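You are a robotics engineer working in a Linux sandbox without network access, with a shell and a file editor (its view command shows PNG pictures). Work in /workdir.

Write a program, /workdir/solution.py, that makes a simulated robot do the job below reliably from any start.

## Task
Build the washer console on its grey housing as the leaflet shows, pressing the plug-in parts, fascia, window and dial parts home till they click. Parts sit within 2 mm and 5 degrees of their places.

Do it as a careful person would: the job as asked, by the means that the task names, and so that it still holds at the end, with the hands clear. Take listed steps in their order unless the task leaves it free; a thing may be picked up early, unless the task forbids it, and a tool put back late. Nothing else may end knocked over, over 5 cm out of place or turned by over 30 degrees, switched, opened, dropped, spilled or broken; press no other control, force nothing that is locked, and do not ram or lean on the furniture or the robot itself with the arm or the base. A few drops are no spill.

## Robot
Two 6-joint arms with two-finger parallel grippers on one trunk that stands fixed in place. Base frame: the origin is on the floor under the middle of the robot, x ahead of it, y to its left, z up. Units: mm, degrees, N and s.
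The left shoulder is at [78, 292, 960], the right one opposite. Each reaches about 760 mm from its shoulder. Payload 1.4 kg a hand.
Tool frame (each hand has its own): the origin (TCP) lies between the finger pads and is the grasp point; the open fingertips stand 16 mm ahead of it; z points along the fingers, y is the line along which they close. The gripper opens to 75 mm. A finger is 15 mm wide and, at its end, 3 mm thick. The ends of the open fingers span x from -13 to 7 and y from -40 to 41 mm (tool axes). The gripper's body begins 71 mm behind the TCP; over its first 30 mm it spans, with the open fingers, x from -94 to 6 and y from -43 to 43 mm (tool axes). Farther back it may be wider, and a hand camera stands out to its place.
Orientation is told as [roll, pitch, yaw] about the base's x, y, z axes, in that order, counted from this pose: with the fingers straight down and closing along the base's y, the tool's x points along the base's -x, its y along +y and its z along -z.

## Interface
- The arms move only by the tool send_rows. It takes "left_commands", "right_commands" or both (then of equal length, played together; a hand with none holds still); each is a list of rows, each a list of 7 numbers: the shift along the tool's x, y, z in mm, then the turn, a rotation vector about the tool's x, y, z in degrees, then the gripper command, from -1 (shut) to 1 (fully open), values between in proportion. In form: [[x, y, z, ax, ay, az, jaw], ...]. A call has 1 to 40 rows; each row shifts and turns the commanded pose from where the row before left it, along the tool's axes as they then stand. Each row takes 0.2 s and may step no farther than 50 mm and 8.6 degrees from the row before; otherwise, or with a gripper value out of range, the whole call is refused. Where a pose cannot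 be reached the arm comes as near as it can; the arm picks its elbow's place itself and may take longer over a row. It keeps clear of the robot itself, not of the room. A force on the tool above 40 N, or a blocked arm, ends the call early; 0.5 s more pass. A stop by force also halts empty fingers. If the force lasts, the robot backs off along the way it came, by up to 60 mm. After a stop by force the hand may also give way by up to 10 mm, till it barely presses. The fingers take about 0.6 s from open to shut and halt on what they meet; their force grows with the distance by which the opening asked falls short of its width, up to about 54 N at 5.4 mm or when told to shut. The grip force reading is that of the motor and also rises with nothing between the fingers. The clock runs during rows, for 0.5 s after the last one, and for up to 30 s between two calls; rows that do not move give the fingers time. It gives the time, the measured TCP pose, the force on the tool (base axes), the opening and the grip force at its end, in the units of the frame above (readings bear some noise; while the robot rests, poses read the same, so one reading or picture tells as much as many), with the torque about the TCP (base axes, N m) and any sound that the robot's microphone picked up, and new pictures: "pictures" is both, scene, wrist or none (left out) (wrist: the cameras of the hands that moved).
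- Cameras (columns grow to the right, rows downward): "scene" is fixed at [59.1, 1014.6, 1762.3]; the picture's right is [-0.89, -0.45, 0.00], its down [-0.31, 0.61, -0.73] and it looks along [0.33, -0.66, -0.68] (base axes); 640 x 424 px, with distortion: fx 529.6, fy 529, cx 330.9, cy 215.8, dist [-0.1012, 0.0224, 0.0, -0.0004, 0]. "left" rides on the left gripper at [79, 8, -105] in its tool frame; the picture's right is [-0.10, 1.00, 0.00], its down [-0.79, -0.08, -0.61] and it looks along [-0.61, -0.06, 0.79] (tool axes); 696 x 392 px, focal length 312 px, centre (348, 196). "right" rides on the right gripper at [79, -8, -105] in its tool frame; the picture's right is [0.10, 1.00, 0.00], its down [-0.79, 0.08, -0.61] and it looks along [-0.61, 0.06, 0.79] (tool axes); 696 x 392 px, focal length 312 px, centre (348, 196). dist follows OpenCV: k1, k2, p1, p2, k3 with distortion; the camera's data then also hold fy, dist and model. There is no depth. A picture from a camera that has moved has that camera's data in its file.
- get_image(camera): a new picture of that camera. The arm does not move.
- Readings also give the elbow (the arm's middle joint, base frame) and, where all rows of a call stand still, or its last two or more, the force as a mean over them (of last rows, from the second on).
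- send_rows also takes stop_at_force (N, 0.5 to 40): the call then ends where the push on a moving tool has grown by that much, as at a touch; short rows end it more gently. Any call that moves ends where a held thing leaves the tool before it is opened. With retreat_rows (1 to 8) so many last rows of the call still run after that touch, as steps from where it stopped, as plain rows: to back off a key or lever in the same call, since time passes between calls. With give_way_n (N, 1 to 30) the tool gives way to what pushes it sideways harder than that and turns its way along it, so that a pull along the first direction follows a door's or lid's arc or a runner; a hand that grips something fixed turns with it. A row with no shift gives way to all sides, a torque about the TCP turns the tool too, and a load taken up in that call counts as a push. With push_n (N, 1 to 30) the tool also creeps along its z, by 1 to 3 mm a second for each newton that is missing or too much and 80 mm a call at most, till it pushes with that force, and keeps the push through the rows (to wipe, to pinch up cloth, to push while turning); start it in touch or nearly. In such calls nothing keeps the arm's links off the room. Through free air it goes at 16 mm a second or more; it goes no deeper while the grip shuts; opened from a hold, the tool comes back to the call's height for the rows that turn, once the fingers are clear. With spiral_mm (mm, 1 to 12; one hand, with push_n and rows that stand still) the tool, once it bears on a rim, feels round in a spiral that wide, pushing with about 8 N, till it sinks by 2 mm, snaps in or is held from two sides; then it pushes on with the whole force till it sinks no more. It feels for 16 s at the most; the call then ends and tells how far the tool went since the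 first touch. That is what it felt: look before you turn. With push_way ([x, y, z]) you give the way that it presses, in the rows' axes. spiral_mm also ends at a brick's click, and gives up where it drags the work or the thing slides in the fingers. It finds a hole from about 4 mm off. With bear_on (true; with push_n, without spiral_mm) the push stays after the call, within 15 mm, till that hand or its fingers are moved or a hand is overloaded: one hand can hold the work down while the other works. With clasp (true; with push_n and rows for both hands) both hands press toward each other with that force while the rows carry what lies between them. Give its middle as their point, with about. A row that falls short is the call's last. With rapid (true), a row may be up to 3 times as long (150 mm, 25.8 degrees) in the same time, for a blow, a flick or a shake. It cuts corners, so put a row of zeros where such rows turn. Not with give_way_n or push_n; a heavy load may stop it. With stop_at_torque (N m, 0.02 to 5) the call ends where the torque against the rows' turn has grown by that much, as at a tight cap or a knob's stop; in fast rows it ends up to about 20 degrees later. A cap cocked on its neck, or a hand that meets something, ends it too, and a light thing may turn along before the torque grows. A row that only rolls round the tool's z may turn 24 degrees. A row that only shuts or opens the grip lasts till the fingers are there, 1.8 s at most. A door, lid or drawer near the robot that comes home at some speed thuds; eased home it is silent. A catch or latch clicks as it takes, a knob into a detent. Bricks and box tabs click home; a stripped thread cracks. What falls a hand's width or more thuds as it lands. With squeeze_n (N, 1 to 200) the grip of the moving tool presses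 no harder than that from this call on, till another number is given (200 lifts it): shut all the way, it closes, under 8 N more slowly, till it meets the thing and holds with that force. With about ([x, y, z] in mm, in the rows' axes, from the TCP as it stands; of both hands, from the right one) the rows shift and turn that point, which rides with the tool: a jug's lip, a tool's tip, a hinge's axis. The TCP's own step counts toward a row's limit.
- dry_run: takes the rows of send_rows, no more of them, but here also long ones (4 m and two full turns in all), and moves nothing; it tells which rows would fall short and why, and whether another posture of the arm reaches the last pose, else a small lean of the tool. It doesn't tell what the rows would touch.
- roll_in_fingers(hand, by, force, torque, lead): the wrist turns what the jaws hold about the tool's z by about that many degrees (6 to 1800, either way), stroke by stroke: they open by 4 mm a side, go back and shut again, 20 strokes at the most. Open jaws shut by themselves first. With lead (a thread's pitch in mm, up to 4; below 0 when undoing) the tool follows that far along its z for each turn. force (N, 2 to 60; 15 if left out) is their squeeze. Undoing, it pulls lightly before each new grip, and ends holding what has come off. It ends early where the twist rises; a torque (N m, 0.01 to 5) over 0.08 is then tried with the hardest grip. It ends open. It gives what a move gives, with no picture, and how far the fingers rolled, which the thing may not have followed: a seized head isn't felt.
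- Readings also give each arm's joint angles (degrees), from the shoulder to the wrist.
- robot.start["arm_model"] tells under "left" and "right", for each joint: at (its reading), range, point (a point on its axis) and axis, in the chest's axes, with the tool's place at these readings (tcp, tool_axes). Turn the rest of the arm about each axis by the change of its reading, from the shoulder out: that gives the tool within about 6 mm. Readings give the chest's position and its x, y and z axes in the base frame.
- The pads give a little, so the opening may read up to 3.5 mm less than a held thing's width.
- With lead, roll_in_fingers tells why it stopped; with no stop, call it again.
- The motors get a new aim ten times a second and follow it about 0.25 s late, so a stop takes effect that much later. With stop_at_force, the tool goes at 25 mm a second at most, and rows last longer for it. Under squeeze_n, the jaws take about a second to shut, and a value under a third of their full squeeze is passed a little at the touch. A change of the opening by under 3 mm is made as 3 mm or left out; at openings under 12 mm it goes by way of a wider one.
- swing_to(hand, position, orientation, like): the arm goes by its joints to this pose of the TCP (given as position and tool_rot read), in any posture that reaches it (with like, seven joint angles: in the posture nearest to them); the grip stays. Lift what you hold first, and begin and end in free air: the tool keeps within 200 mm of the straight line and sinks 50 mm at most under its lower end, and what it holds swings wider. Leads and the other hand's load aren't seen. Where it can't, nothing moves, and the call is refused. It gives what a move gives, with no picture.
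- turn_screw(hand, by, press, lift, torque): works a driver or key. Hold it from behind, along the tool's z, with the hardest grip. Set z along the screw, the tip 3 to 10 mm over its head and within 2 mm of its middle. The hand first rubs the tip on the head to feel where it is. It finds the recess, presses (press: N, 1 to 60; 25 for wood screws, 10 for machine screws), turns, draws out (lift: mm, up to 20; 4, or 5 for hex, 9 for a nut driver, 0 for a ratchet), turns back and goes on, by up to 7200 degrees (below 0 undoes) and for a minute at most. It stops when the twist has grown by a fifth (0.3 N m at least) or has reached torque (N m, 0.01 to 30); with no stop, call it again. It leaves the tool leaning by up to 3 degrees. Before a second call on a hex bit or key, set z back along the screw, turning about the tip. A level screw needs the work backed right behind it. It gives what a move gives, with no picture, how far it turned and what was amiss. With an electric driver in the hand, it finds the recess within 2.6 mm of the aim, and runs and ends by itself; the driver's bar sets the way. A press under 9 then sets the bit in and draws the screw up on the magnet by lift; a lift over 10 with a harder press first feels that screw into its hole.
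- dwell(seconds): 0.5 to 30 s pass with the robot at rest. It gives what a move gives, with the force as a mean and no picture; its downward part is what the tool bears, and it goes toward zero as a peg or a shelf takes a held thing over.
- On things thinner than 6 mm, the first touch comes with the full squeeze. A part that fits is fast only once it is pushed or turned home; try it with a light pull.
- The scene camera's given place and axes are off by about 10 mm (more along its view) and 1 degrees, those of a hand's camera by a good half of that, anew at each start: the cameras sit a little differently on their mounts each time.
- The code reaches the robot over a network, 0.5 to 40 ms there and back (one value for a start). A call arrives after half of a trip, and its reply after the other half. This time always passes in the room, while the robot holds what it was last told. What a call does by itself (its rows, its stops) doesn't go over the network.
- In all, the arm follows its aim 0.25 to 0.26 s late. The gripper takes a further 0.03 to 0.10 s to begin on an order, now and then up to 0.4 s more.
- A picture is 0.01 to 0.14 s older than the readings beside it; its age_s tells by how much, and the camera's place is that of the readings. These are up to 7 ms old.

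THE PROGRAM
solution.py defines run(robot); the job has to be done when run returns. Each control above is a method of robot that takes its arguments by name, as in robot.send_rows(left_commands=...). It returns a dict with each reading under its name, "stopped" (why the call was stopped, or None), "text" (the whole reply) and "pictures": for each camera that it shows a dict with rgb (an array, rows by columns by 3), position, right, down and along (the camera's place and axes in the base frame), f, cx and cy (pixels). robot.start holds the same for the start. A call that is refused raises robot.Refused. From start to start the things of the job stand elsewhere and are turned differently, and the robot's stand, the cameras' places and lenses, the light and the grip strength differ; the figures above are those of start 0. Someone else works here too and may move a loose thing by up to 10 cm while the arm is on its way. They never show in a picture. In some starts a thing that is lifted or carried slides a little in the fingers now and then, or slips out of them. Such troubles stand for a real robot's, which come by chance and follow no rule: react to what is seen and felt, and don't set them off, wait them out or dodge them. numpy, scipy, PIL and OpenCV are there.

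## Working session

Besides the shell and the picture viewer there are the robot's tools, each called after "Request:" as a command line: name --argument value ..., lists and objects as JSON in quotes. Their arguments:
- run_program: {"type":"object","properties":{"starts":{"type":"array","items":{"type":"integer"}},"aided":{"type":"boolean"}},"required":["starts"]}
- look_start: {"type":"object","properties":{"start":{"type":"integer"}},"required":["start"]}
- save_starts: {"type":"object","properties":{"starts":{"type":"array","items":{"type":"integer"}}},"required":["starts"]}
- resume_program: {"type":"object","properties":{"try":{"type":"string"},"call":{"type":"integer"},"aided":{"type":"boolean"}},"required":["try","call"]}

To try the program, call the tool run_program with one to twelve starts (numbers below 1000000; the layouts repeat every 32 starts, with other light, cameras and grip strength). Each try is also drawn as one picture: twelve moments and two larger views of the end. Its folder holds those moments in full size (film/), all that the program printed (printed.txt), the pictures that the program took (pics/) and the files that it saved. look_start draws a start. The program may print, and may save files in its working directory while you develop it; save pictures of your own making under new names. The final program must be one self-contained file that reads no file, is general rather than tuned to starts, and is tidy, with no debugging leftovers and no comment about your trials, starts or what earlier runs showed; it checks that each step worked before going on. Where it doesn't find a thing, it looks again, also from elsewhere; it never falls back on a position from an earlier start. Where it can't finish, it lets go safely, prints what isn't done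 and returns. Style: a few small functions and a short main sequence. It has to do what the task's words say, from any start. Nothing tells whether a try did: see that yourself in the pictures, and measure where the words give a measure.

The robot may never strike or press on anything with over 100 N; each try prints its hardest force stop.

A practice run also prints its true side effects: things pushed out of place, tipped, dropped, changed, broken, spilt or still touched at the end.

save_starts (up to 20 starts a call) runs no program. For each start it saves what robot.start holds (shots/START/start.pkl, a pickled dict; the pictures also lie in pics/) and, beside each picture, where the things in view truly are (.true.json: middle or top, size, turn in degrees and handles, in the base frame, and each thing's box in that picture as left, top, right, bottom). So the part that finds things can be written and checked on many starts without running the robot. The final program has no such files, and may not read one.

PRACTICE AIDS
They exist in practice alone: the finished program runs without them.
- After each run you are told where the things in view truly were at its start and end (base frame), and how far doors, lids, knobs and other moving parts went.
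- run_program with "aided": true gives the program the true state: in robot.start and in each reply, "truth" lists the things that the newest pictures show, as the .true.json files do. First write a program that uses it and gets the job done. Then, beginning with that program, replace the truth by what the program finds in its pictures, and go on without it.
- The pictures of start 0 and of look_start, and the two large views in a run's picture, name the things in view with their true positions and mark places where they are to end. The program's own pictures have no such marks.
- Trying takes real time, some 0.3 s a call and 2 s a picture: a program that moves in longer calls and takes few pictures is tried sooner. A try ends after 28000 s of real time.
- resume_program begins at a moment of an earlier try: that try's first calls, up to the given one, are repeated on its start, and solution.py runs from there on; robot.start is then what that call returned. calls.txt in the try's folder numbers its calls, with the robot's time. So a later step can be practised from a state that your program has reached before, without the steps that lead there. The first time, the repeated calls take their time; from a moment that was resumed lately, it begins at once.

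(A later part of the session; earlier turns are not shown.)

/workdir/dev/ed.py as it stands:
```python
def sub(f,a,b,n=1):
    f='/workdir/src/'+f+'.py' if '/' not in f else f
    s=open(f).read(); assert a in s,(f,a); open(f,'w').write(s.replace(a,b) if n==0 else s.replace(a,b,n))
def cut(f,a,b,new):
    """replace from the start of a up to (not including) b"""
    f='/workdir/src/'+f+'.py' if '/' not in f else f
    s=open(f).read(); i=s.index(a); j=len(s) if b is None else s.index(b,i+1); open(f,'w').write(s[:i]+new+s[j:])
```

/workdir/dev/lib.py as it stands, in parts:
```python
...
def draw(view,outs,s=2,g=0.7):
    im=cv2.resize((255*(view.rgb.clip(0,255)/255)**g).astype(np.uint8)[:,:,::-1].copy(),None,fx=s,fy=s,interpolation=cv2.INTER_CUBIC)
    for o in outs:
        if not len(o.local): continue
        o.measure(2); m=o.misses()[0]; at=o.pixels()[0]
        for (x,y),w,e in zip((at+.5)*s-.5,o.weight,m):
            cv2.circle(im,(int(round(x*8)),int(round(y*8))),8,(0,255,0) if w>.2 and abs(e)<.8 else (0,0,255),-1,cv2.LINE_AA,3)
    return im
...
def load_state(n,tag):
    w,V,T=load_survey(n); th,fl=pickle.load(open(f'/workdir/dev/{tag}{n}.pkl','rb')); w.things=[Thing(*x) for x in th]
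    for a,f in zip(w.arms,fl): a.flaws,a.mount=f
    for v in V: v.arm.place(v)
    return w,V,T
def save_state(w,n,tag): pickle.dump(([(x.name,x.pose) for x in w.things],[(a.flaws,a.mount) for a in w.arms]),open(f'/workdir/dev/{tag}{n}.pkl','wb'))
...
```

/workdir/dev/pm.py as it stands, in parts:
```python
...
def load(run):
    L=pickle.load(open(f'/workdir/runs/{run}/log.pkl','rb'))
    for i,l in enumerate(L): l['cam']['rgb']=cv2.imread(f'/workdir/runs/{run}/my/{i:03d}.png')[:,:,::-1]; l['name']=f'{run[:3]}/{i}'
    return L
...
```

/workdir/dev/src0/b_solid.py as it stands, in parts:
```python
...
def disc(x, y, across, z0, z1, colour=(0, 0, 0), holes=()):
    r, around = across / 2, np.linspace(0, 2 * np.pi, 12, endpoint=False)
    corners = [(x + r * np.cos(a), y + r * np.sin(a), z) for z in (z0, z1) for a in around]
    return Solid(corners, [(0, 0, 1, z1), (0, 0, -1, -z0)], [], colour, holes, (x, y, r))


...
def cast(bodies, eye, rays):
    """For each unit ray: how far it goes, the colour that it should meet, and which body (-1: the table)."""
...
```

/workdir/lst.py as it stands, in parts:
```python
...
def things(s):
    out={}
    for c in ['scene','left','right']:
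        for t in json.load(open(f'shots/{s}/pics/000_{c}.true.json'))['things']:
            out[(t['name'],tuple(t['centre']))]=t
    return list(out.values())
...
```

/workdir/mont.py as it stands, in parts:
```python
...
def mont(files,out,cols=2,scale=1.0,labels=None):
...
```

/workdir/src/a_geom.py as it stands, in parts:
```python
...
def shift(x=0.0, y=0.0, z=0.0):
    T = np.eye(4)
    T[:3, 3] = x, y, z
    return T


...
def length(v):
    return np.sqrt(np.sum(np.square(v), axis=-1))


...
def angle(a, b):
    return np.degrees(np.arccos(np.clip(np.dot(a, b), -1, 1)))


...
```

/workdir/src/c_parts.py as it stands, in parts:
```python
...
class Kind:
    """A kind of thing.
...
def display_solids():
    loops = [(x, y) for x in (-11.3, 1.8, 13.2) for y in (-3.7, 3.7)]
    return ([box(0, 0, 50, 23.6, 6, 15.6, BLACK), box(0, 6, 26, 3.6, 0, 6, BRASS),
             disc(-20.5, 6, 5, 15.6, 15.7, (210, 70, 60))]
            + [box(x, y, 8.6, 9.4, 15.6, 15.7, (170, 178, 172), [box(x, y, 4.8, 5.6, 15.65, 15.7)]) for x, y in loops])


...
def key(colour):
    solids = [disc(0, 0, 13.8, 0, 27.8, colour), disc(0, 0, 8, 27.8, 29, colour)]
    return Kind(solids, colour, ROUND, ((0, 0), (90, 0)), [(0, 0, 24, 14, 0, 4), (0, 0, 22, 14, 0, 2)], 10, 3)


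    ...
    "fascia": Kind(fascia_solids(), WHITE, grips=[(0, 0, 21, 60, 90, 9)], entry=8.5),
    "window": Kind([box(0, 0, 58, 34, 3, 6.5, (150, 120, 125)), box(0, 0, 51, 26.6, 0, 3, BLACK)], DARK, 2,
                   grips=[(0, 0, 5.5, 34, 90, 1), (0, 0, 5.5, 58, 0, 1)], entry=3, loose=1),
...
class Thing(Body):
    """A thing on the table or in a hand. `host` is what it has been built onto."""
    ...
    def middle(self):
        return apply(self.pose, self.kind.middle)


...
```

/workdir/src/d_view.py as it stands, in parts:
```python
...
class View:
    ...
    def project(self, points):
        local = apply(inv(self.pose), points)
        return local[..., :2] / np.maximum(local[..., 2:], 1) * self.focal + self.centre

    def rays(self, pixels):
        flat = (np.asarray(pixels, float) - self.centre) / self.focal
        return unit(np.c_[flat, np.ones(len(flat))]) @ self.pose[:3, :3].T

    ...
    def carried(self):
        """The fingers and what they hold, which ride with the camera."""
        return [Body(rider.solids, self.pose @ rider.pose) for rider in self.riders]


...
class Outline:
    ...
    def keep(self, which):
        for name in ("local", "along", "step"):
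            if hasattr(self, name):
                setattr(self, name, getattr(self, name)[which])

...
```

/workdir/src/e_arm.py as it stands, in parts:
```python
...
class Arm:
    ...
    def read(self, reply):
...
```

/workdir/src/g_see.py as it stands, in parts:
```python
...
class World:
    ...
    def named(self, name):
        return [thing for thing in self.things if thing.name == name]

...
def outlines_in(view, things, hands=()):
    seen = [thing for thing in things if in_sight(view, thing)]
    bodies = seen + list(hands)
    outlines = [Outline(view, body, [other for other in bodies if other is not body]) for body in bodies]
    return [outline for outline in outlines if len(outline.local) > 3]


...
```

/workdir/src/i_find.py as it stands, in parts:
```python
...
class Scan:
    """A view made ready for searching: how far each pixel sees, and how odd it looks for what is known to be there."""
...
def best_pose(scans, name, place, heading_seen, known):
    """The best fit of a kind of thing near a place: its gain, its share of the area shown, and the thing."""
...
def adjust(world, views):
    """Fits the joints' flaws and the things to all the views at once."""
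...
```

View /workdir/v/a.png

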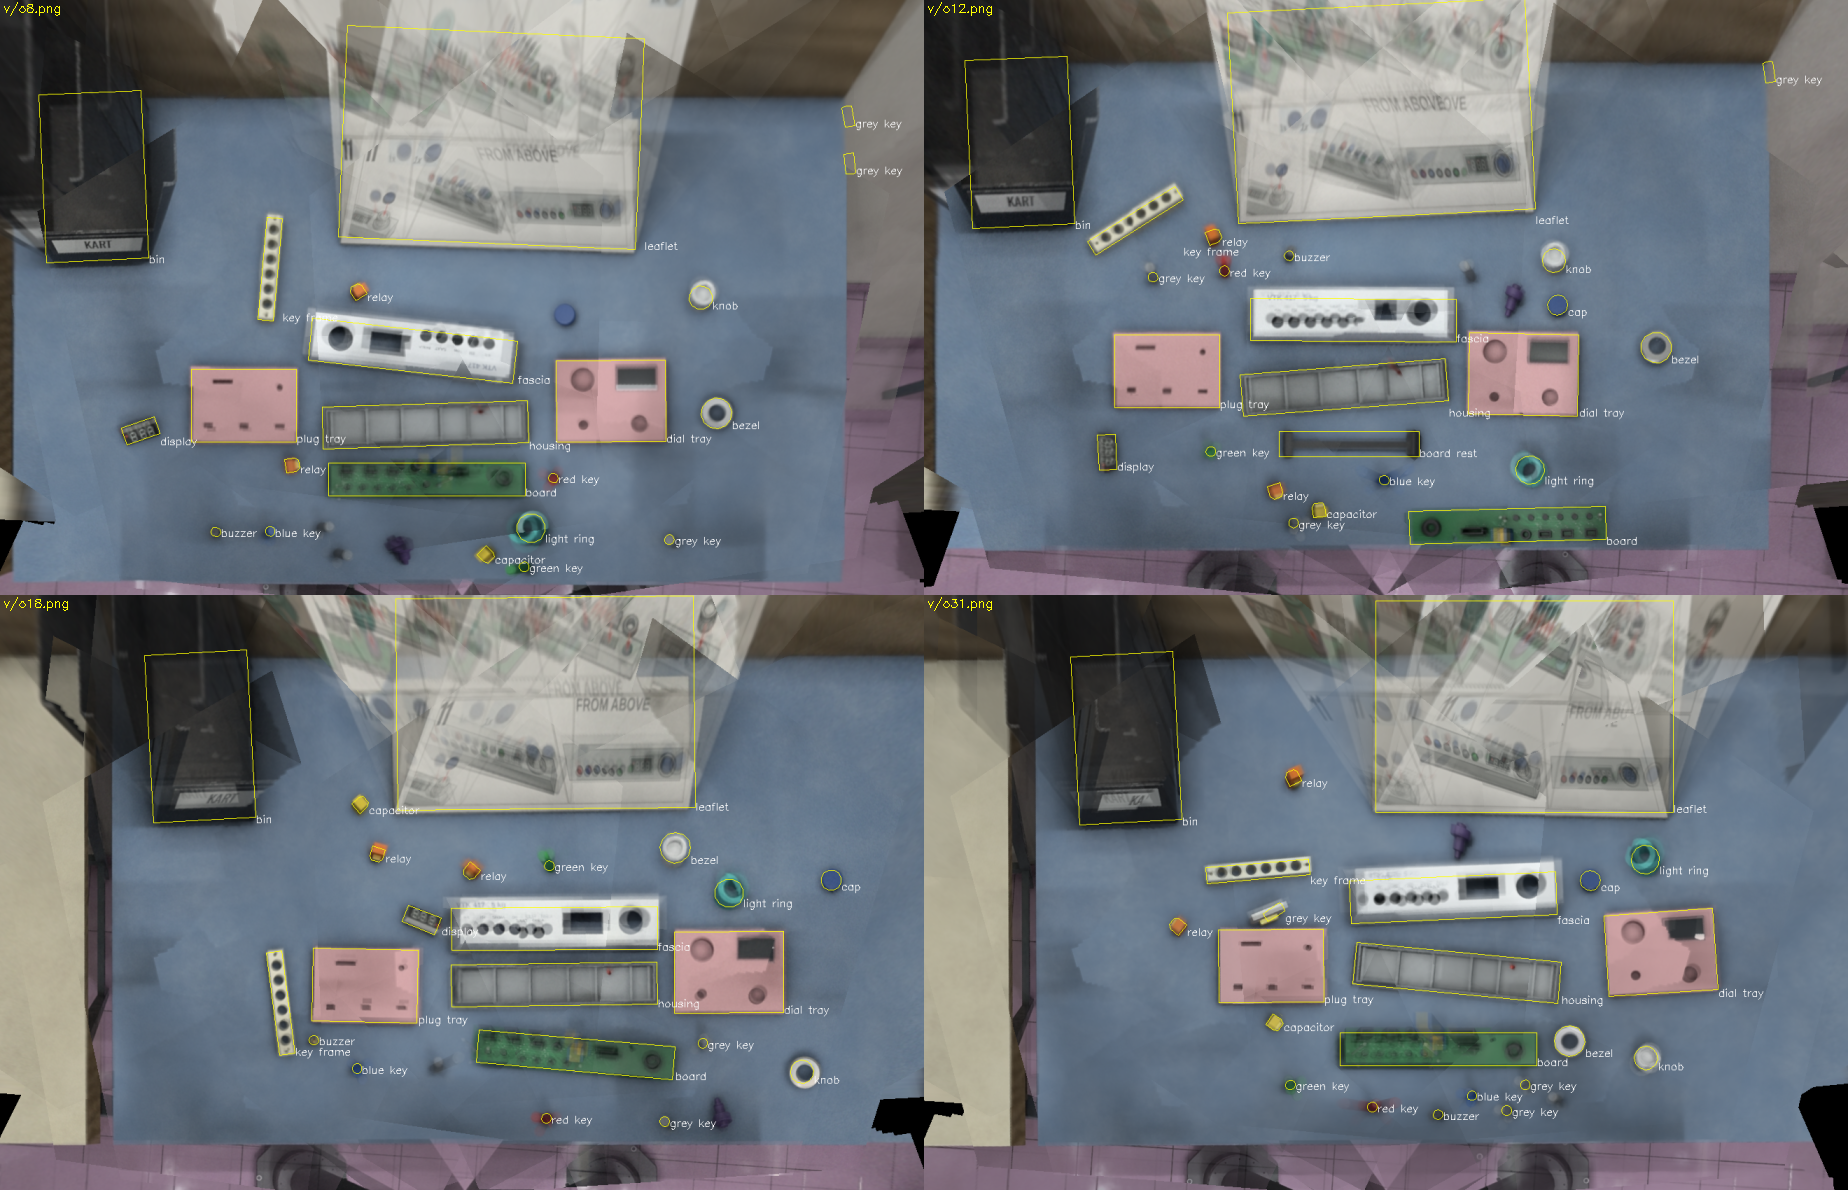

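```bash
cd /workdir && cat > /tmp/g.py <<'EOF'
exec(open('/workdir/dev/lib.py').read())
M={3:((604,259),(654,248),(765,244),(648,371)),0:((521,220),(594,185),(536,405),(603,443)),5:((667,372),(651,200),(758,302),(621,443)),7:((571,206),(344,206),(445,468),(635,228)),8:((399,549),(701,296),(716,413),(565,314)),12:((590,299),(629,258),(732,347),(633,305)),18:((721,518),(675,253),(804,477),(831,285)),31:((537,245),(722,463),(645,446),(666,285))}
_g=Scan.gain; Scan.gain=lambda s,p,c=None:(lambda g,sh:((g-.5)*sh,sh))(*_g(s,p,None))
for n in map(int,sys.argv[1:]):
    w,V,T=load_state(n,'big'); S=[Scan(v,w.things) for v in V]
    todo=[(k,np.array([1000-r/.7,660-c/.7,740]),None) for k,(c,r) in zip(('rotor','knob','bezel','cap'),M[n])]
    todo+=[(t['kind'],np.r_[t['centre'][:2],740],t) for t in T if not KINDS[t['kind']].large and t['kind']!='rotor']
    for name,p,t in todo:
        k=KINDS[name]; keep=k.rests
        if t: k.rests=[r for r in keep if abs(angle(r[:3,2],UP)-t['tilt'])<35] or keep
        elif name=='knob': k.rests=keep[:1]
        _,sh,x=best_pose(S,name,p,0,w.things); k.rests=keep
        if x is None: print(n,'none',name); continue
        w.things.append(x)
        if t and length(x.middle()-t['centre'])>4: print(n,name,x.middle()-t['centre'])
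    tr=w.named('dial tray')[0]; w.things.append(Thing('window',tr.pose@shift(36,30,9.2)))
    adjust(w,V); save_state(w,n,'gt')
EOF
export OMP_NUM_THREADS=1 OPENBLAS_NUM_THREADS=1; python3 /tmp/g.py 3 0 5 7 > /tmp/o1 & python3 /tmp/g.py 8 12 18 31 >/tmp/o2; wait; cat /tmp/o1 /tmp/o2
cat > /tmp/h.py <<'EOF'
exec(open('/workdir/dev/lib.py').read())
ims=[]
for name in sys.argv[1].split(','):
  for n in (3,0,5,7,8,12,18,31):
    w,V,T=CACHE.setdefault(n,load_state(n,'gt')) if 'CACHE' in dir() and n not in CACHE else CACHE[n] if 'CACHE' in dir() else (globals().__setitem__('CACHE',{n:load_state(n,'gt')}) or CACHE[n])
    x=w.named(name)[0]; O=[o for v in V for o in outlines_in(v,[x])]; O=sorted(O,key=lambda o:-len(o.local)/length(o.view.pose[:3,3]-x.middle()))[:1]
    for o in O:
        v=o.view; c=(v.project(x.middle())*6).astype(int); im=draw(v,[o],6); im=cv2.copyMakeBorder(im,200,200,200,200,0); r=int(min(200,x.kind.radius*312/length(v.pose[:3,3]-x.middle())*7))
        ims.append(cv2.resize(im[c[1]+200-r:c[1]+200+r,c[0]+200-r:c[0]+200+r],(230,230)))
mont(ims,'v/a.png',8,1)
EOF
python3 /tmp/h.py 'rotor,knob,bezel,window,display,grey key'
```

```text
3 relay [ 0.66  2.81 -4.78]
31 relay [4.67 5.93 0.19]
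```

View /workdir/v/a.png

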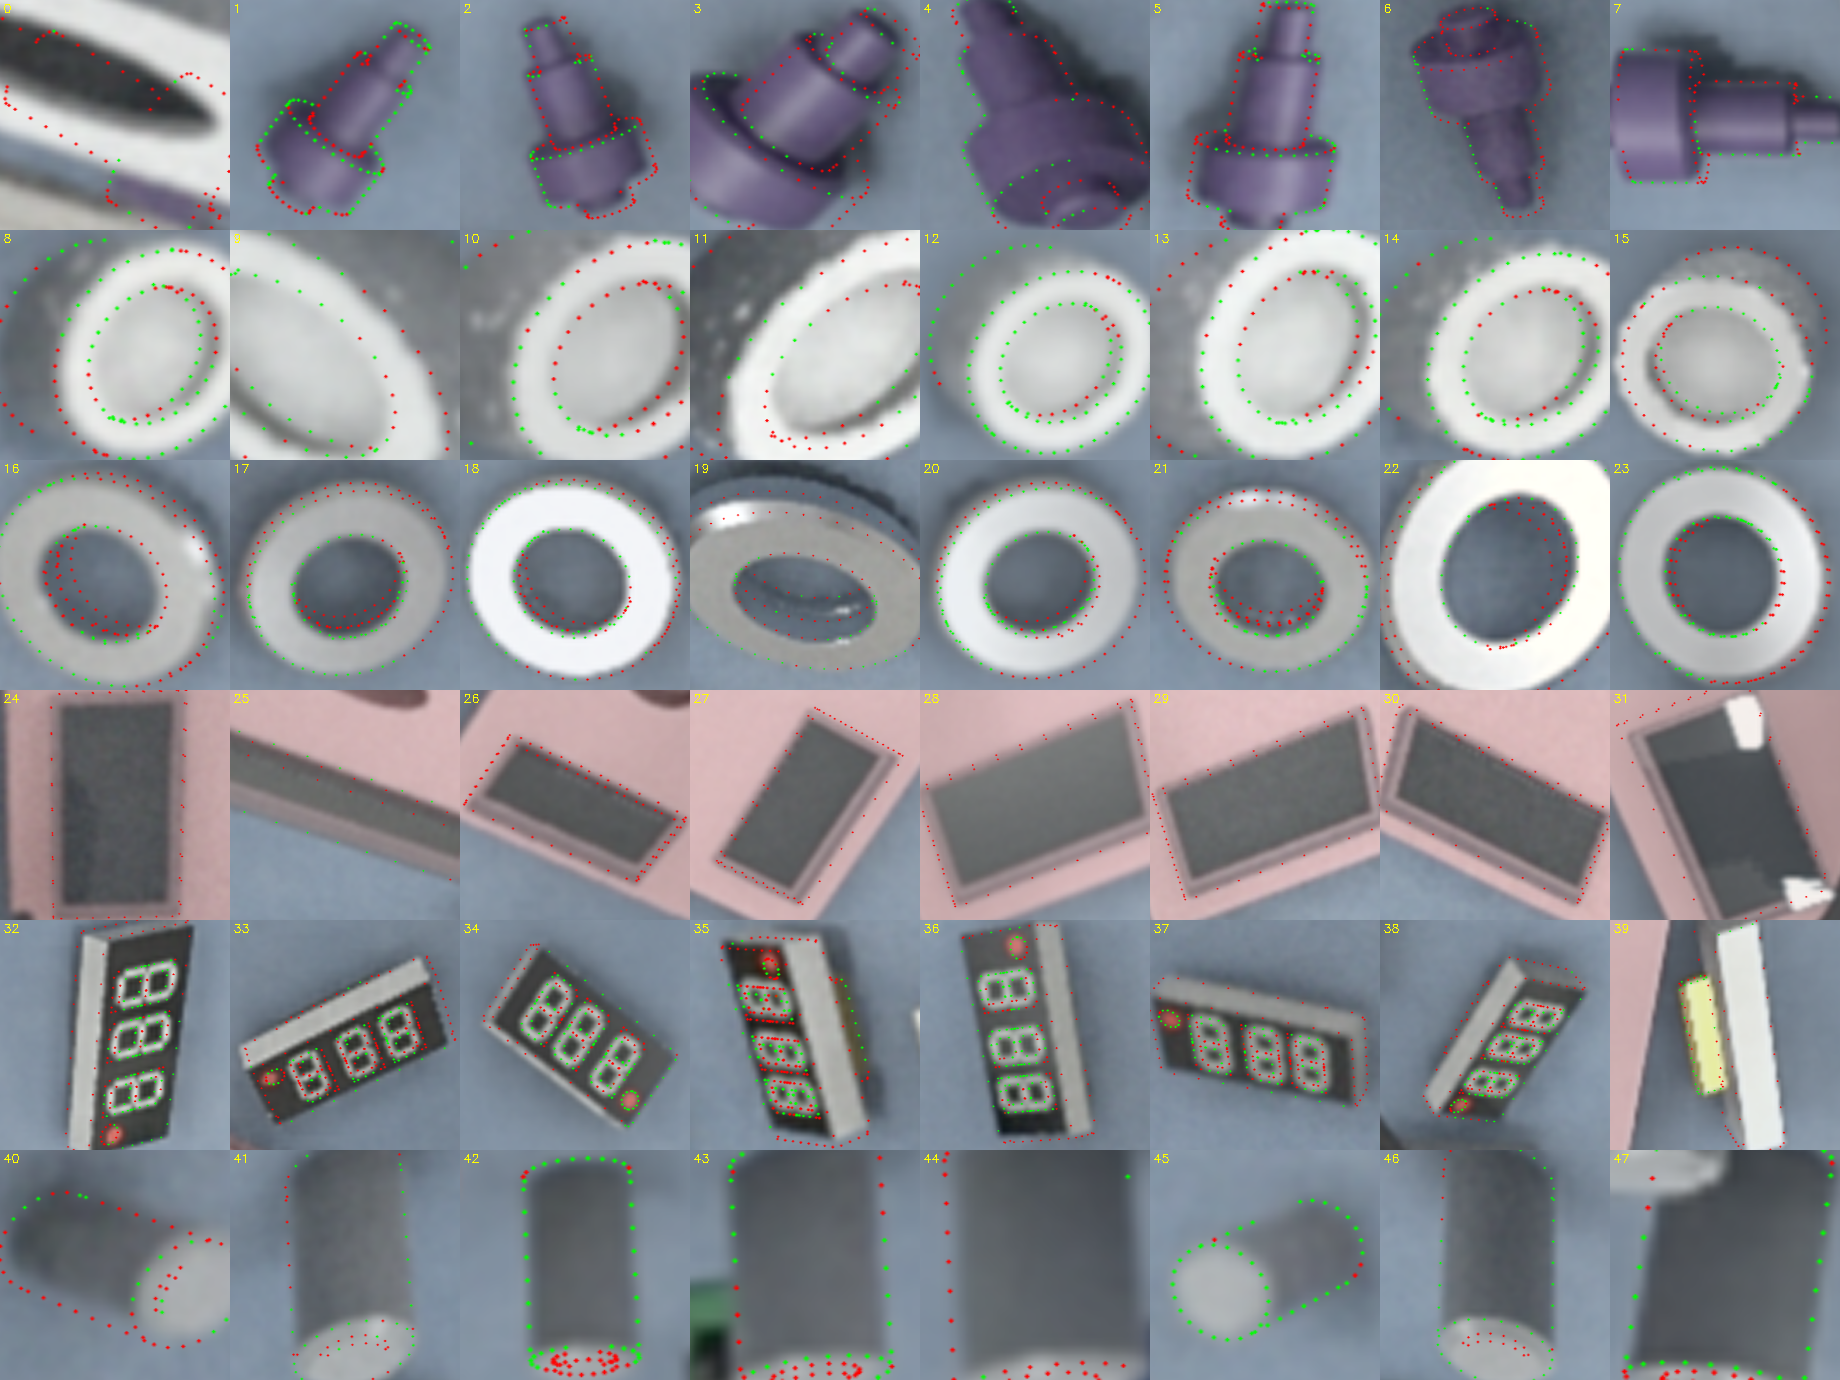

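```bash
cd /workdir && sed -n 1,118p dev/pm.py | grep -n "def \|^[A-Z]" ; sed -n '/def shape_fit/,/^def /p' dev/pm.py; python3 - <<'EOF'
exec(open('/workdir/dev/lib.py').read())
import json
S={}
for f in glob.glob('/workdir/shots/*/pics/*.true.json'):
    for t in json.load(open(f))['things']: S.setdefault(t['name'],set()).add((tuple(t['size']),round(t['tilt']/4)*4,tuple(t['foot_top_z'])))
for k,v in S.items(): print(k,sorted(v))
EOF
```

```text
3:BLUE_TOP=None
5:BLUE_TOP=np.array([103.,120,139])
7:PAR=pickle.load(open('/workdir/dev/par.pkl','rb')) if os.path.exists('/workdir/dev/par.pkl') else {}
8:USED=[]
9:def P(n,d):
12:BLACK=(58,58,60); GREY=(160,164,165); GREEN=(72,140,92); WHITE=(222,226,230); BRASS=(190,160,75); PINK=(225,175,178)
13:def board():
15:    def sock(x,y,l,w,il,iw,h): return box(x,y,l,w,t,h,BLACK,[box(x,y,il,iw,t,h)])
16:    def ring(x,y,d,i,h): return disc(x,y,d,t,h,BLACK,[disc(x,y,i,t,h)])
25:def housing():
31:def fascia():
35:def frame():
38:def key(c): return lambda:[disc(0,0,P('key_d',14),0,P('key_h',30),c)]
39:def relay(): return [box(0,0,P('r_l',19),P('r_w',15),P('r_p',5),P('r_h',20),(215,110,55)),box(0,0,P('r_pl',12),P('r_pw',6),0,P('r_p',5),BRASS)]
40:def capac(): return [box(0,0,P('c_l',18),P('c_w',11),P('c_p',5),P('c_h',20),(205,180,65)),box(0,0,P('c_pl',12),P('c_pw',4),0,P('c_p',5),BRASS)]
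41:def buzzer(): return [disc(0,0,P('z_d',14),P('z_p',5),P('z_h',16),(75,75,76)),disc(0,0,P('z_pd',7),0,P('z_p',5),BRASS)]
42:def display(): return [box(0,0,P('d_l',50),P('d_w',24),P('d_p',6),P('d_h',16),(50,50,52)),box(0,P('d_py',0),P('d_pl',25),P('d_pw',4),0,P('d_p',6),BRASS)]
43:def rotor():
46:def lring(): return [disc(0,0,P('l_d',41),0,P('l_h',22),(70,170,160),[disc(0,0,P('l_i',26),0,P('l_h',22))])]
47:def knob(): return [disc(0,0,P('n_d',34),0,P('n_h',20),(200,203,203),[disc(0,0,P('n_i',22),P('n_z',15),P('n_h',20))])]
48:def bezel(): return [disc(0,0,P('e_d',46),P('e_z',4),P('e_h',9),(185,185,182),[disc(0,0,P('e_i',24),0,P('e_h',9))]),disc(0,0,P('e_sd',29),0,P('e_z',4),(120,120,120),[disc(0,0,P('e_i',24),0,P('e_h',9))])]
49:def bcap(): return [disc(0,0,P('p_d',28),P('p_z',4),P('p_h',8),(60,85,160)),disc(0,0,P('p_sd',21),0,P('p_z',4),(60,85,160))]
50:def window(): return [box(0,0,P('w_l',58),P('w_w',34),P('w_z',3),P('w_h',6),(150,120,125)),box(0,0,P('w_pl',51),P('w_pw',27),0,P('w_z',3),(60,60,62))]
51:def tray1():
55:def tray2():
58:def finger(side,w):
66:def gripper(w): return finger(1,w)+finger(-1,w)+[hull([(x,y,z) for x in(-94,7) for y in(-45,45) for z in(-100,-59)],[(0,1)],(45,45,46))]
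67:def mount(sg):
69:DOWN=np.diag([-1.,1,-1,1])
70:def tool(o,side):
72:def draw(view,outs,s=2,g=0.7,bad=True):
80:def shape_fit(items,frees,reach,prior=3.0,fixed=()):
111:def save(): pickle.dump(PAR,open('/workdir/dev/par.pkl','wb'))
112:def load(run):
116:def image_shift(view,px):
def shape_fit(items,frees,reach,prior=3.0,fixed=()):
    """items: (outline, model function)."""
    names=[];per={}
    for o,f in items:
        if id(f) not in per:
            USED.clear(); f(); ns=[n for n in USED if n not in fixed]; var=[]
            for n in ns:
                PAR[n]+=1e-3; var.append(f()); PAR[n]-=1e-3
            per[id(f)]=(ns,var); names+=[n for n in ns if n not in names]
    nf=6*len(frees); N=nf+len(names); col={id(fr.owner):6*i for i,fr in enumerate(frees)}; byo={id(fr.owner):fr for fr in frees}
    pr=np.r_[np.concatenate([fr.sigma for fr in frees])**-2.,np.full(len(names),prior**-2)]
    H=np.diag(pr); g=pr*np.r_[np.concatenate([fr.value for fr in frees]),np.zeros(len(names))]; allm=[]
    for o,f in items:
        if len(o.local)<3: continue
        o.measure(reach); miss,pts,grad=o.misses(); eye=apply(inv(o.body.pose),o.view.pose[:3,3])
        base=np.vstack([s.edges(eye) for s in o.body.solids])
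        idx=np.array([np.argmin(np.abs(base-np.r_[l,a]).sum(1)) for l,a in zip(o.local,o.along)])
        J=[];C=[]
        for own,sg in((o.body,1),(o.view,-1)):
            if id(own) in col: J.append(sg*byo[id(own)].jacobian(pts,grad)); C+=list(range(col[id(own)],col[id(own)]+6))
        for n,v in zip(*per[id(f)]):
            e=np.vstack([s.edges(eye) for s in v])
            if e.shape!=base.shape: continue
            J.append(np.sum(((e-base)[idx,:3]@o.body.pose[:3,:3].T)*grad,1)[:,None]*1e3); C.append(nf+names.index(n))
        J=np.hstack(J); sc=reach/3; w=o.weight/(1+(miss/sc)**2)**2/(.5*max(1,sc))**2
        H[np.ix_(C,C)]+=J.T@(J*w[:,None]); g[C]+=J.T@(w*miss); allm.append(miss[o.weight>.3])
    st=np.linalg.solve(H,-g); sd=np.sqrt(np.diag(np.linalg.inv(H)))
    for i,fr in enumerate(frees): fr.nudge(st[6*i:6*i+6])
    for n,d in zip(names,st[nf:]): PAR[n]+=np.clip(d,-2,2)
    print('median miss',np.median(np.abs(np.concatenate(allm))).round(3),'max step',np.abs(st[nf:]).max().round(2))
    return dict(zip(names,sd[nf:]))
def save(): pickle.dump(PAR,open('/workdir/dev/par.pkl','wb'))
console housing [((294.0, 60.0, 18.0), 0, (740.0, 758.0))]
circuit board [((281.0, 47.0, 22.0), 0, (740.0, 762.0)), ((281.0, 47.0, 22.0), 0, (745.0, 779.0)), ((281.0, 47.0, 22.0), 0, (752.0, 774.0)), ((281.0, 47.0, 22.0), 4, (740.0, 784.0)), ((281.0, 47.0, 22.0), 4, (745.0, 779.0))]
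key frame [((147.0, 22.0, 12.0), 0, (740.0, 752.0))]
red push key [((14.0, 14.0, 30.0), 0, (740.0, 770.0))]
blue push key [((14.0, 14.0, 30.0), 0, (740.0, 770.0))]
grey push key [((14.0, 14.0, 30.0), 0, (740.0, 770.0))]
green push key [((14.0, 14.0, 30.0), 0, (740.0, 770.0))]
light ring [((42.0, 40.0, 22.0), 0, (740.0, 762.0))]
console fascia [((294.0, 60.0, 33.0), 0, (740.0, 773.0))]
relay [((19.0, 15.0, 20.0), 88, (740.0, 755.0)), ((19.0, 15.0, 20.0), 120, (740.0, 763.0))]
film capacitor [((18.0, 11.0, 20.0), 88, (740.0, 751.0))]
buzzer [((14.0, 14.0, 16.0), 0, (740.0, 756.0)), ((14.0, 14.0, 16.0), 180, (740.0, 756.0))]
time display [((50.0, 24.0, 16.0), 24, (734.0, 757.0)), ((50.0, 24.0, 16.0), 88, (740.0, 764.0))]
selector rotor [((25.0, 25.0, 44.0), 108, (732.0, 769.0))]
```

```bash
cd /workdir && python3 - <<'EOF'
exec(open('/workdir/dev/ed.py').read())
sub('c_parts',"""    solids = [disc(0, 0, 13.8, 0, 27.8, colour), disc(0, 0, 8, 27.8, 29, colour)]
    return Kind(solids, colour,""","""    return Kind([disc(0, 0, 13.8, 0, 29.5, colour)], colour,""")
sub('c_parts',"[box(0, 0, 50, 23.6, 6, 15.6, BLACK), box","[box(0, 0, 50, 23.6, 6, 15.5, (215, 215, 205)), box(0, 0, 50.01, 23.61, 15.3, 15.6, BLACK), box")
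sub('c_parts',"[box(0, 0, 58, 34, 3, 6.5, (150, 120, 125)), box(0, 0, 51, 26.6, 0, 3, BLACK)]","[box(0, 0, 58, 34, 3, 6.5, (150, 120, 125), [box(0, 0, 51, 26.6, 3, 6.5)]), box(0, 0, 51, 26.6, 0, 3, BLACK)]")
EOF
cat > dev/colours.py <<'EOF'
exec(open('/workdir/dev/lib.py').read())
D=collections.defaultdict(list)
px=np.stack(np.meshgrid(np.arange(696),np.arange(392)),-1)
for n in (3,0,5,7,8,12,18,31):
    w,V,T=load_state(n,'gt')
    if n==3: w.things=[x for x in w.things if x.name!='rotor']
    for k in KINDS.values():
        for i,s in enumerate(k.solids): s.__dict__.setdefault('real',s.colour); s.colour=np.array([i+1.,1,0])
    for v in V:
        _,c,which=cast(w.things+v.carried(),v.pose[:3,3],v.rays(px.reshape(-1,2))); c=c.reshape(392,696,3); which=which.reshape(392,696)
        idx=np.round(c[...,0]/c[...,1]).astype(int)-1; cls=np.digitize(c[...,1],[.45,.66,.85]); lab=(which*40+idx)*4+cls
        core=ndimage.minimum_filter(lab,3)==ndimage.maximum_filter(lab,3)
        for l in np.unique(lab[core&(which>=0)&(which<len(w.things))]):
            m=core&(lab==l); x=w.things[l//160]
            if m.sum()>=4 and length(x.middle()-v.pose[:3,3])<480: D[x.name,l//4%40,l%4].append(np.median(v.rgb[m],0))
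for name,i in sorted({k[:2] for k in D}):
    if name in('housing','board') and i>2: continue
    s=f'{name} {i} {KINDS[name].solids[i].real.astype(int)}'
    for c in (3,1):
        a=np.array(D[name,i,c])
        if len(a)>4: h=hue(a); s+=f" | {'side' if c==1 else 'top'} {len(a)} {np.median(a,0).astype(int)} h {np.median(h,0)} sd {np.diff(np.percentile(h,[10,90],axis=0),axis=0)[0]/2.56}"
    print(s)
EOF
python3 dev/colours.py
```

```text
bezel 0 [185 185 182] | top 44 [147 149 147] h [-0.28  0.01  0.2 ] sd [0.02 0.01 0.25] | side 9 [126 129 129] h [-0.24  0.01  0.06] sd [0.02 0.01 0.14]
bezel 1 [85 86 88]
bin 0 [62 62 64] | top 5 [23 23 22] h [-0.32 -0.   -1.41] sd [0.01 0.   0.18] | side 8 [42 44 44] h [-0.21  0.01 -0.9 ] sd [0.08 0.01 0.23]
blue key 0 [ 70 110 190] | top 51 [ 64 102 168] h [ 0.6  -0.03 -0.13] sd [0.13 0.02 0.09] | side 52 [22 44 77] h [ 0.74 -0.01 -0.9 ] sd [0.09 0.02 0.11]
board 0 [ 72 140  92] | top 81 [ 58 105  72] h [-0.1   0.4  -0.42] sd [0.04 0.08 0.18]
board 1 [85 86 88] | top 49 [57 62 59] h [-0.25  0.04 -0.63] sd [0.02 0.03 0.17]
board 2 [85 86 88] | top 51 [57 62 59] h [-0.24  0.04 -0.64] sd [0.02 0.04 0.17]
board rest 0 [85 86 88] | top 19 [61 63 64] h [-0.24  0.   -0.59] sd [0.01 0.   0.09]
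board rest 1 [85 86 88] | top 16 [62 64 66] h [-0.24  0.   -0.57] sd [0.02 0.   0.04] | side 16 [19 22 25] h [-0.09 -0.   -1.43] sd [0.03 0.01 0.12]
board rest 2 [85 86 88] | top 16 [73 79 82] h [-0.21  0.   -0.39] sd [0.07 0.01 0.2 ] | side 14 [69 79 90] h [-0.03 -0.   -0.38] sd [0.06 0.01 0.41]
buzzer 0 [85 86 88] | top 44 [89 93 95] h [-0.22  0.   -0.23] sd [0.01 0.   0.1 ] | side 35 [32 36 39] h [-0.09 -0.01 -1.06] sd [0.03 0.01 0.15]
buzzer 1 [190 160  75]
cap 0 [ 60  85 160] | top 44 [ 64  85 130] h [ 0.36 -0.06 -0.27] sd [0.11 0.01 0.12] | side 6 [22 34 58] h [ 0.46 -0.06 -1.06] sd [0.07 0.01 0.12]
capacitor 0 [205 180  65] | top 34 [203 182  66] h [-1.31  0.41  0.12] sd [0.1  0.05 0.07] | side 29 [75 68 28] h [-1.11  0.34 -0.73] sd [0.19 0.09 0.12]
capacitor 1 [190 160  75] | top 22 [145 127  74] h [-0.94  0.22 -0.08] sd [0.24 0.06 0.34]
dial tray 0 [225 175 178] | top 71 [200 159 161] h [-0.49 -0.12  0.35] sd [0.01 0.   0.06] | side 47 [94 74 79] h [-0.45 -0.13 -0.34] sd [0.02 0.01 0.13]
display 0 [215 215 205] | top 7 [210 215 213] h [-0.27  0.02  0.55] sd [0.02 0.   0.03] | side 24 [80 80 84] h [-0.25  0.   -0.38] sd [0.08 0.01 0.11]
display 1 [62 62 64] | top 35 [39 40 39] h [-0.27  0.01 -0.98] sd [0.03 0.01 0.26]
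display 2 [190 160  75] | top 7 [172 151  77] h [-1.01  0.25  0.05] sd [0.12 0.01 0.27]
display 3 [210  70  60] | top 8 [163  69  64] h [-1.05 -0.32 -0.25] sd [0.17 0.07 0.14]
display 4 [170 178 172]
display 5 [170 178 172]
display 6 [170 178 172]
display 7 [170 178 172]
display 8 [170 178 172]
display 9 [170 178 172]
fascia 0 [222 226 230] | top 83 [223 227 227] h [-0.26  0.01  0.6 ] sd [0.01 0.   0.03] | side 79 [104 109 115] h [-0.19  0.   -0.08] sd [0.02 0.   0.09]
green key 0 [ 85 170 100] | top 52 [ 72 153  87] h [-0.12  0.61 -0.17] sd [0.05 0.12 0.1 ] | side 54 [27 67 40] h [ 0.05  0.6  -0.93] sd [0.02 0.08 0.12]
grey key 0 [135 138 140] | top 162 [141 146 150] h [-0.23  0.    0.19] sd [0.01 0.   0.09] | side 160 [60 66 71] h [-0.13 -0.   -0.55] sd [0.02 0.01 0.12]
housing 0 [160 164 165] | top 94 [134 139 140] h [-0.24  0.01  0.13] sd [0.01 0.   0.07] | side 18 [55 60 65] h [-0.15  0.   -0.63] sd [0.04 0.01 0.21]
housing 1 [160 164 165] | top 80 [125 130 132] h [-0.23  0.01  0.07] sd [0.01 0.   0.08] | side 62 [60 65 66] h [-0.2   0.01 -0.57] sd [0.02 0.01 0.15]
housing 2 [200  75  65] | top 13 [173  74  67] h [-1.12 -0.34 -0.21] sd [0.1  0.03 0.15] | side 39 [76 33 30] h [-1.08 -0.32 -0.91] sd [0.18 0.06 0.14]
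key frame 0 [205 200 170] | top 36 [214 212 193] h [-0.39  0.04  0.52] sd [0.01 0.   0.03] | side 35 [88 90 83] h [-0.32  0.04 -0.29] sd [0.03 0.01 0.11]
knob 0 [200 203 203] | top 36 [216 219 217] h [-0.27  0.01  0.57] sd [0.01 0.   0.04] | side 37 [90 95 99] h [-0.19  0.   -0.22] sd [0.02 0.01 0.18]
leaflet 0 [190 188 180]
light ring 0 [ 70 170 160] | top 42 [ 94 180 176] h [0.29 0.31 0.18] sd [0.06 0.03 0.06] | side 41 [40 82 84] h [ 0.39  0.31 -0.55] sd [0.05 0.03 0.12]
plug tray 0 [225 175 178] | top 67 [199 158 160] h [-0.49 -0.12  0.34] sd [0.01 0.   0.05] | side 46 [84 66 70] h [-0.44 -0.14 -0.45] sd [0.04 0.01 0.1 ]
red key 0 [190  70  65] | top 56 [175  65  62] h [-1.23 -0.44 -0.27] sd [0.12 0.04 0.11] | side 57 [77 27 29] h [-1.06 -0.46 -0.97] sd [0.13 0.05 0.12]
relay 0 [215 110  55] | top 91 [198 114  57] h [-1.44  0.04 -0.06] sd [0.16 0.04 0.09] | side 80 [75 43 26] h [-1.22 -0.05 -0.87] sd [0.22 0.05 0.17]
relay 1 [190 160  75] | top 61 [145 124  74] h [-0.98  0.19 -0.09] sd [0.21 0.04 0.36] | side 21 [63 58 35] h [-0.8   0.17 -0.74] sd [0.1  0.06 0.33]
rotor 0 [ 95  72 135] | top 32 [ 80  70 103] h [-0.05 -0.24 -0.34] sd [0.02 0.03 0.14] | side 15 [31 28 46] h [ 0.06 -0.21 -1.1 ] sd [0.04 0.04 0.2 ]
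rotor 1 [ 95  72 135] | top 17 [65 62 85] h [-0.05 -0.18 -0.48] sd [0.02 0.05 0.17]
rotor 2 [ 95  72 135] | top 31 [78 71 99] h [-0.06 -0.22 -0.36] sd [0.03 0.03 0.13]
rotor 3 [ 95  72 135] | top 30 [73 67 93] h [-0.05 -0.18 -0.39] sd [0.04 0.03 0.1 ]
window 0 [150 120 125] | top 45 [112  97 101] h [-0.4  -0.09 -0.13] sd [0.04 0.02 0.2 ]
window 1 [62 62 64] | top 47 [58 61 62] h [-0.23  0.   -0.62] sd [0.02 0.   0.11]
```

```bash
cd /workdir && cat dev/crop.py; grep -n "MOVE\|CHECK\|PRESS" runs/029_start1/printed.txt | tail -22; ls runs/029_start1/my | tail -40 | tr '\n' ' '
```

```text
import sys,glob,cv2; sys.path.insert(0,'/workdir'); from mont import mont
run=glob.glob(f'/workdir/runs/{sys.argv[1]}*')[0]; cols=int(sys.argv[2]); W=int(sys.argv[3]); S=float(sys.argv[4]); ims=[];labs=[]
for n in sys.argv[5:]:
    f=glob.glob(f'{run}/my/{int(n):03d}*')[0]; im=cv2.imread(f); h=min(W*3//4,780); y0=max(0,min(784-h,320-h//2)); ims.append(im[y0:y0+h,max(0,696-W//2):696+W//2]); labs.append(f.split('/')[-1])
mont(ims,'/workdir/v/a.png',cols,S,labs)
1:MOVE grey key left 14 True leans 30.0 30.0 [395.31  34.57 755.03]
20:CHECKPOINT hover grey key 521
24:CHECKPOINT in 524
30:CHECKPOINT done grey key 529
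31:MOVE green key left 14 True leans 1.0 0.0 [395.78  13.32 754.9 ]
50:CHECKPOINT hover green key 554
54:CHECKPOINT in 557
60:CHECKPOINT done green key 562
61:MOVE fascia right 60 True leans 15.0 15.0 [406.35   1.91 743.4 ]
79:CHECKPOINT hover fascia 586
83:CHECKPOINT in 589
89:PRESS True
98:CHECKPOINT done fascia 601
99:MOVE window right 34 True leans 0.0 0.0 [408.07 -43.5  773.9 ]
117:CHECKPOINT hover window 631
121:CHECKPOINT in 634
125:PRESS False
134:CHECKPOINT done window 644
135:MOVE bezel right 45 True leans 14.0 15.0 [ 410.41 -107.69  773.48]
009_524.jpg 010_529.jpg 011_529.jpg 012_535.jpg 013_537.jpg 014_543.jpg 015_549.jpg 016_549.jpg 017_554.jpg 018_554.jpg 019_557.jpg 020_557.jpg 021_562.jpg 022_562.jpg 023_568.jpg 024_571.jpg 025_575.jpg 026_581.jpg 027_581.jpg 028_586.jpg 029_586.jpg 030_589.jpg 031_589.jpg 032_596.jpg 033_596.jpg 034_601.jpg 035_601.jpg 036_605.jpg 037_608.jpg 038_612.jpg 039_620.jpg 040_620.jpg 041_631.jpg 042_631.jpg 043_634.jpg 044_634.jpg 045_639.jpg 046_639.jpg 047_644.jpg 048_644.jpg 
```

```bash
cd /workdir && python3 dev/crop.py 029 3 800 0.75 37 38 39 40 41 42 45 46 47
```

```text
(no output)
```

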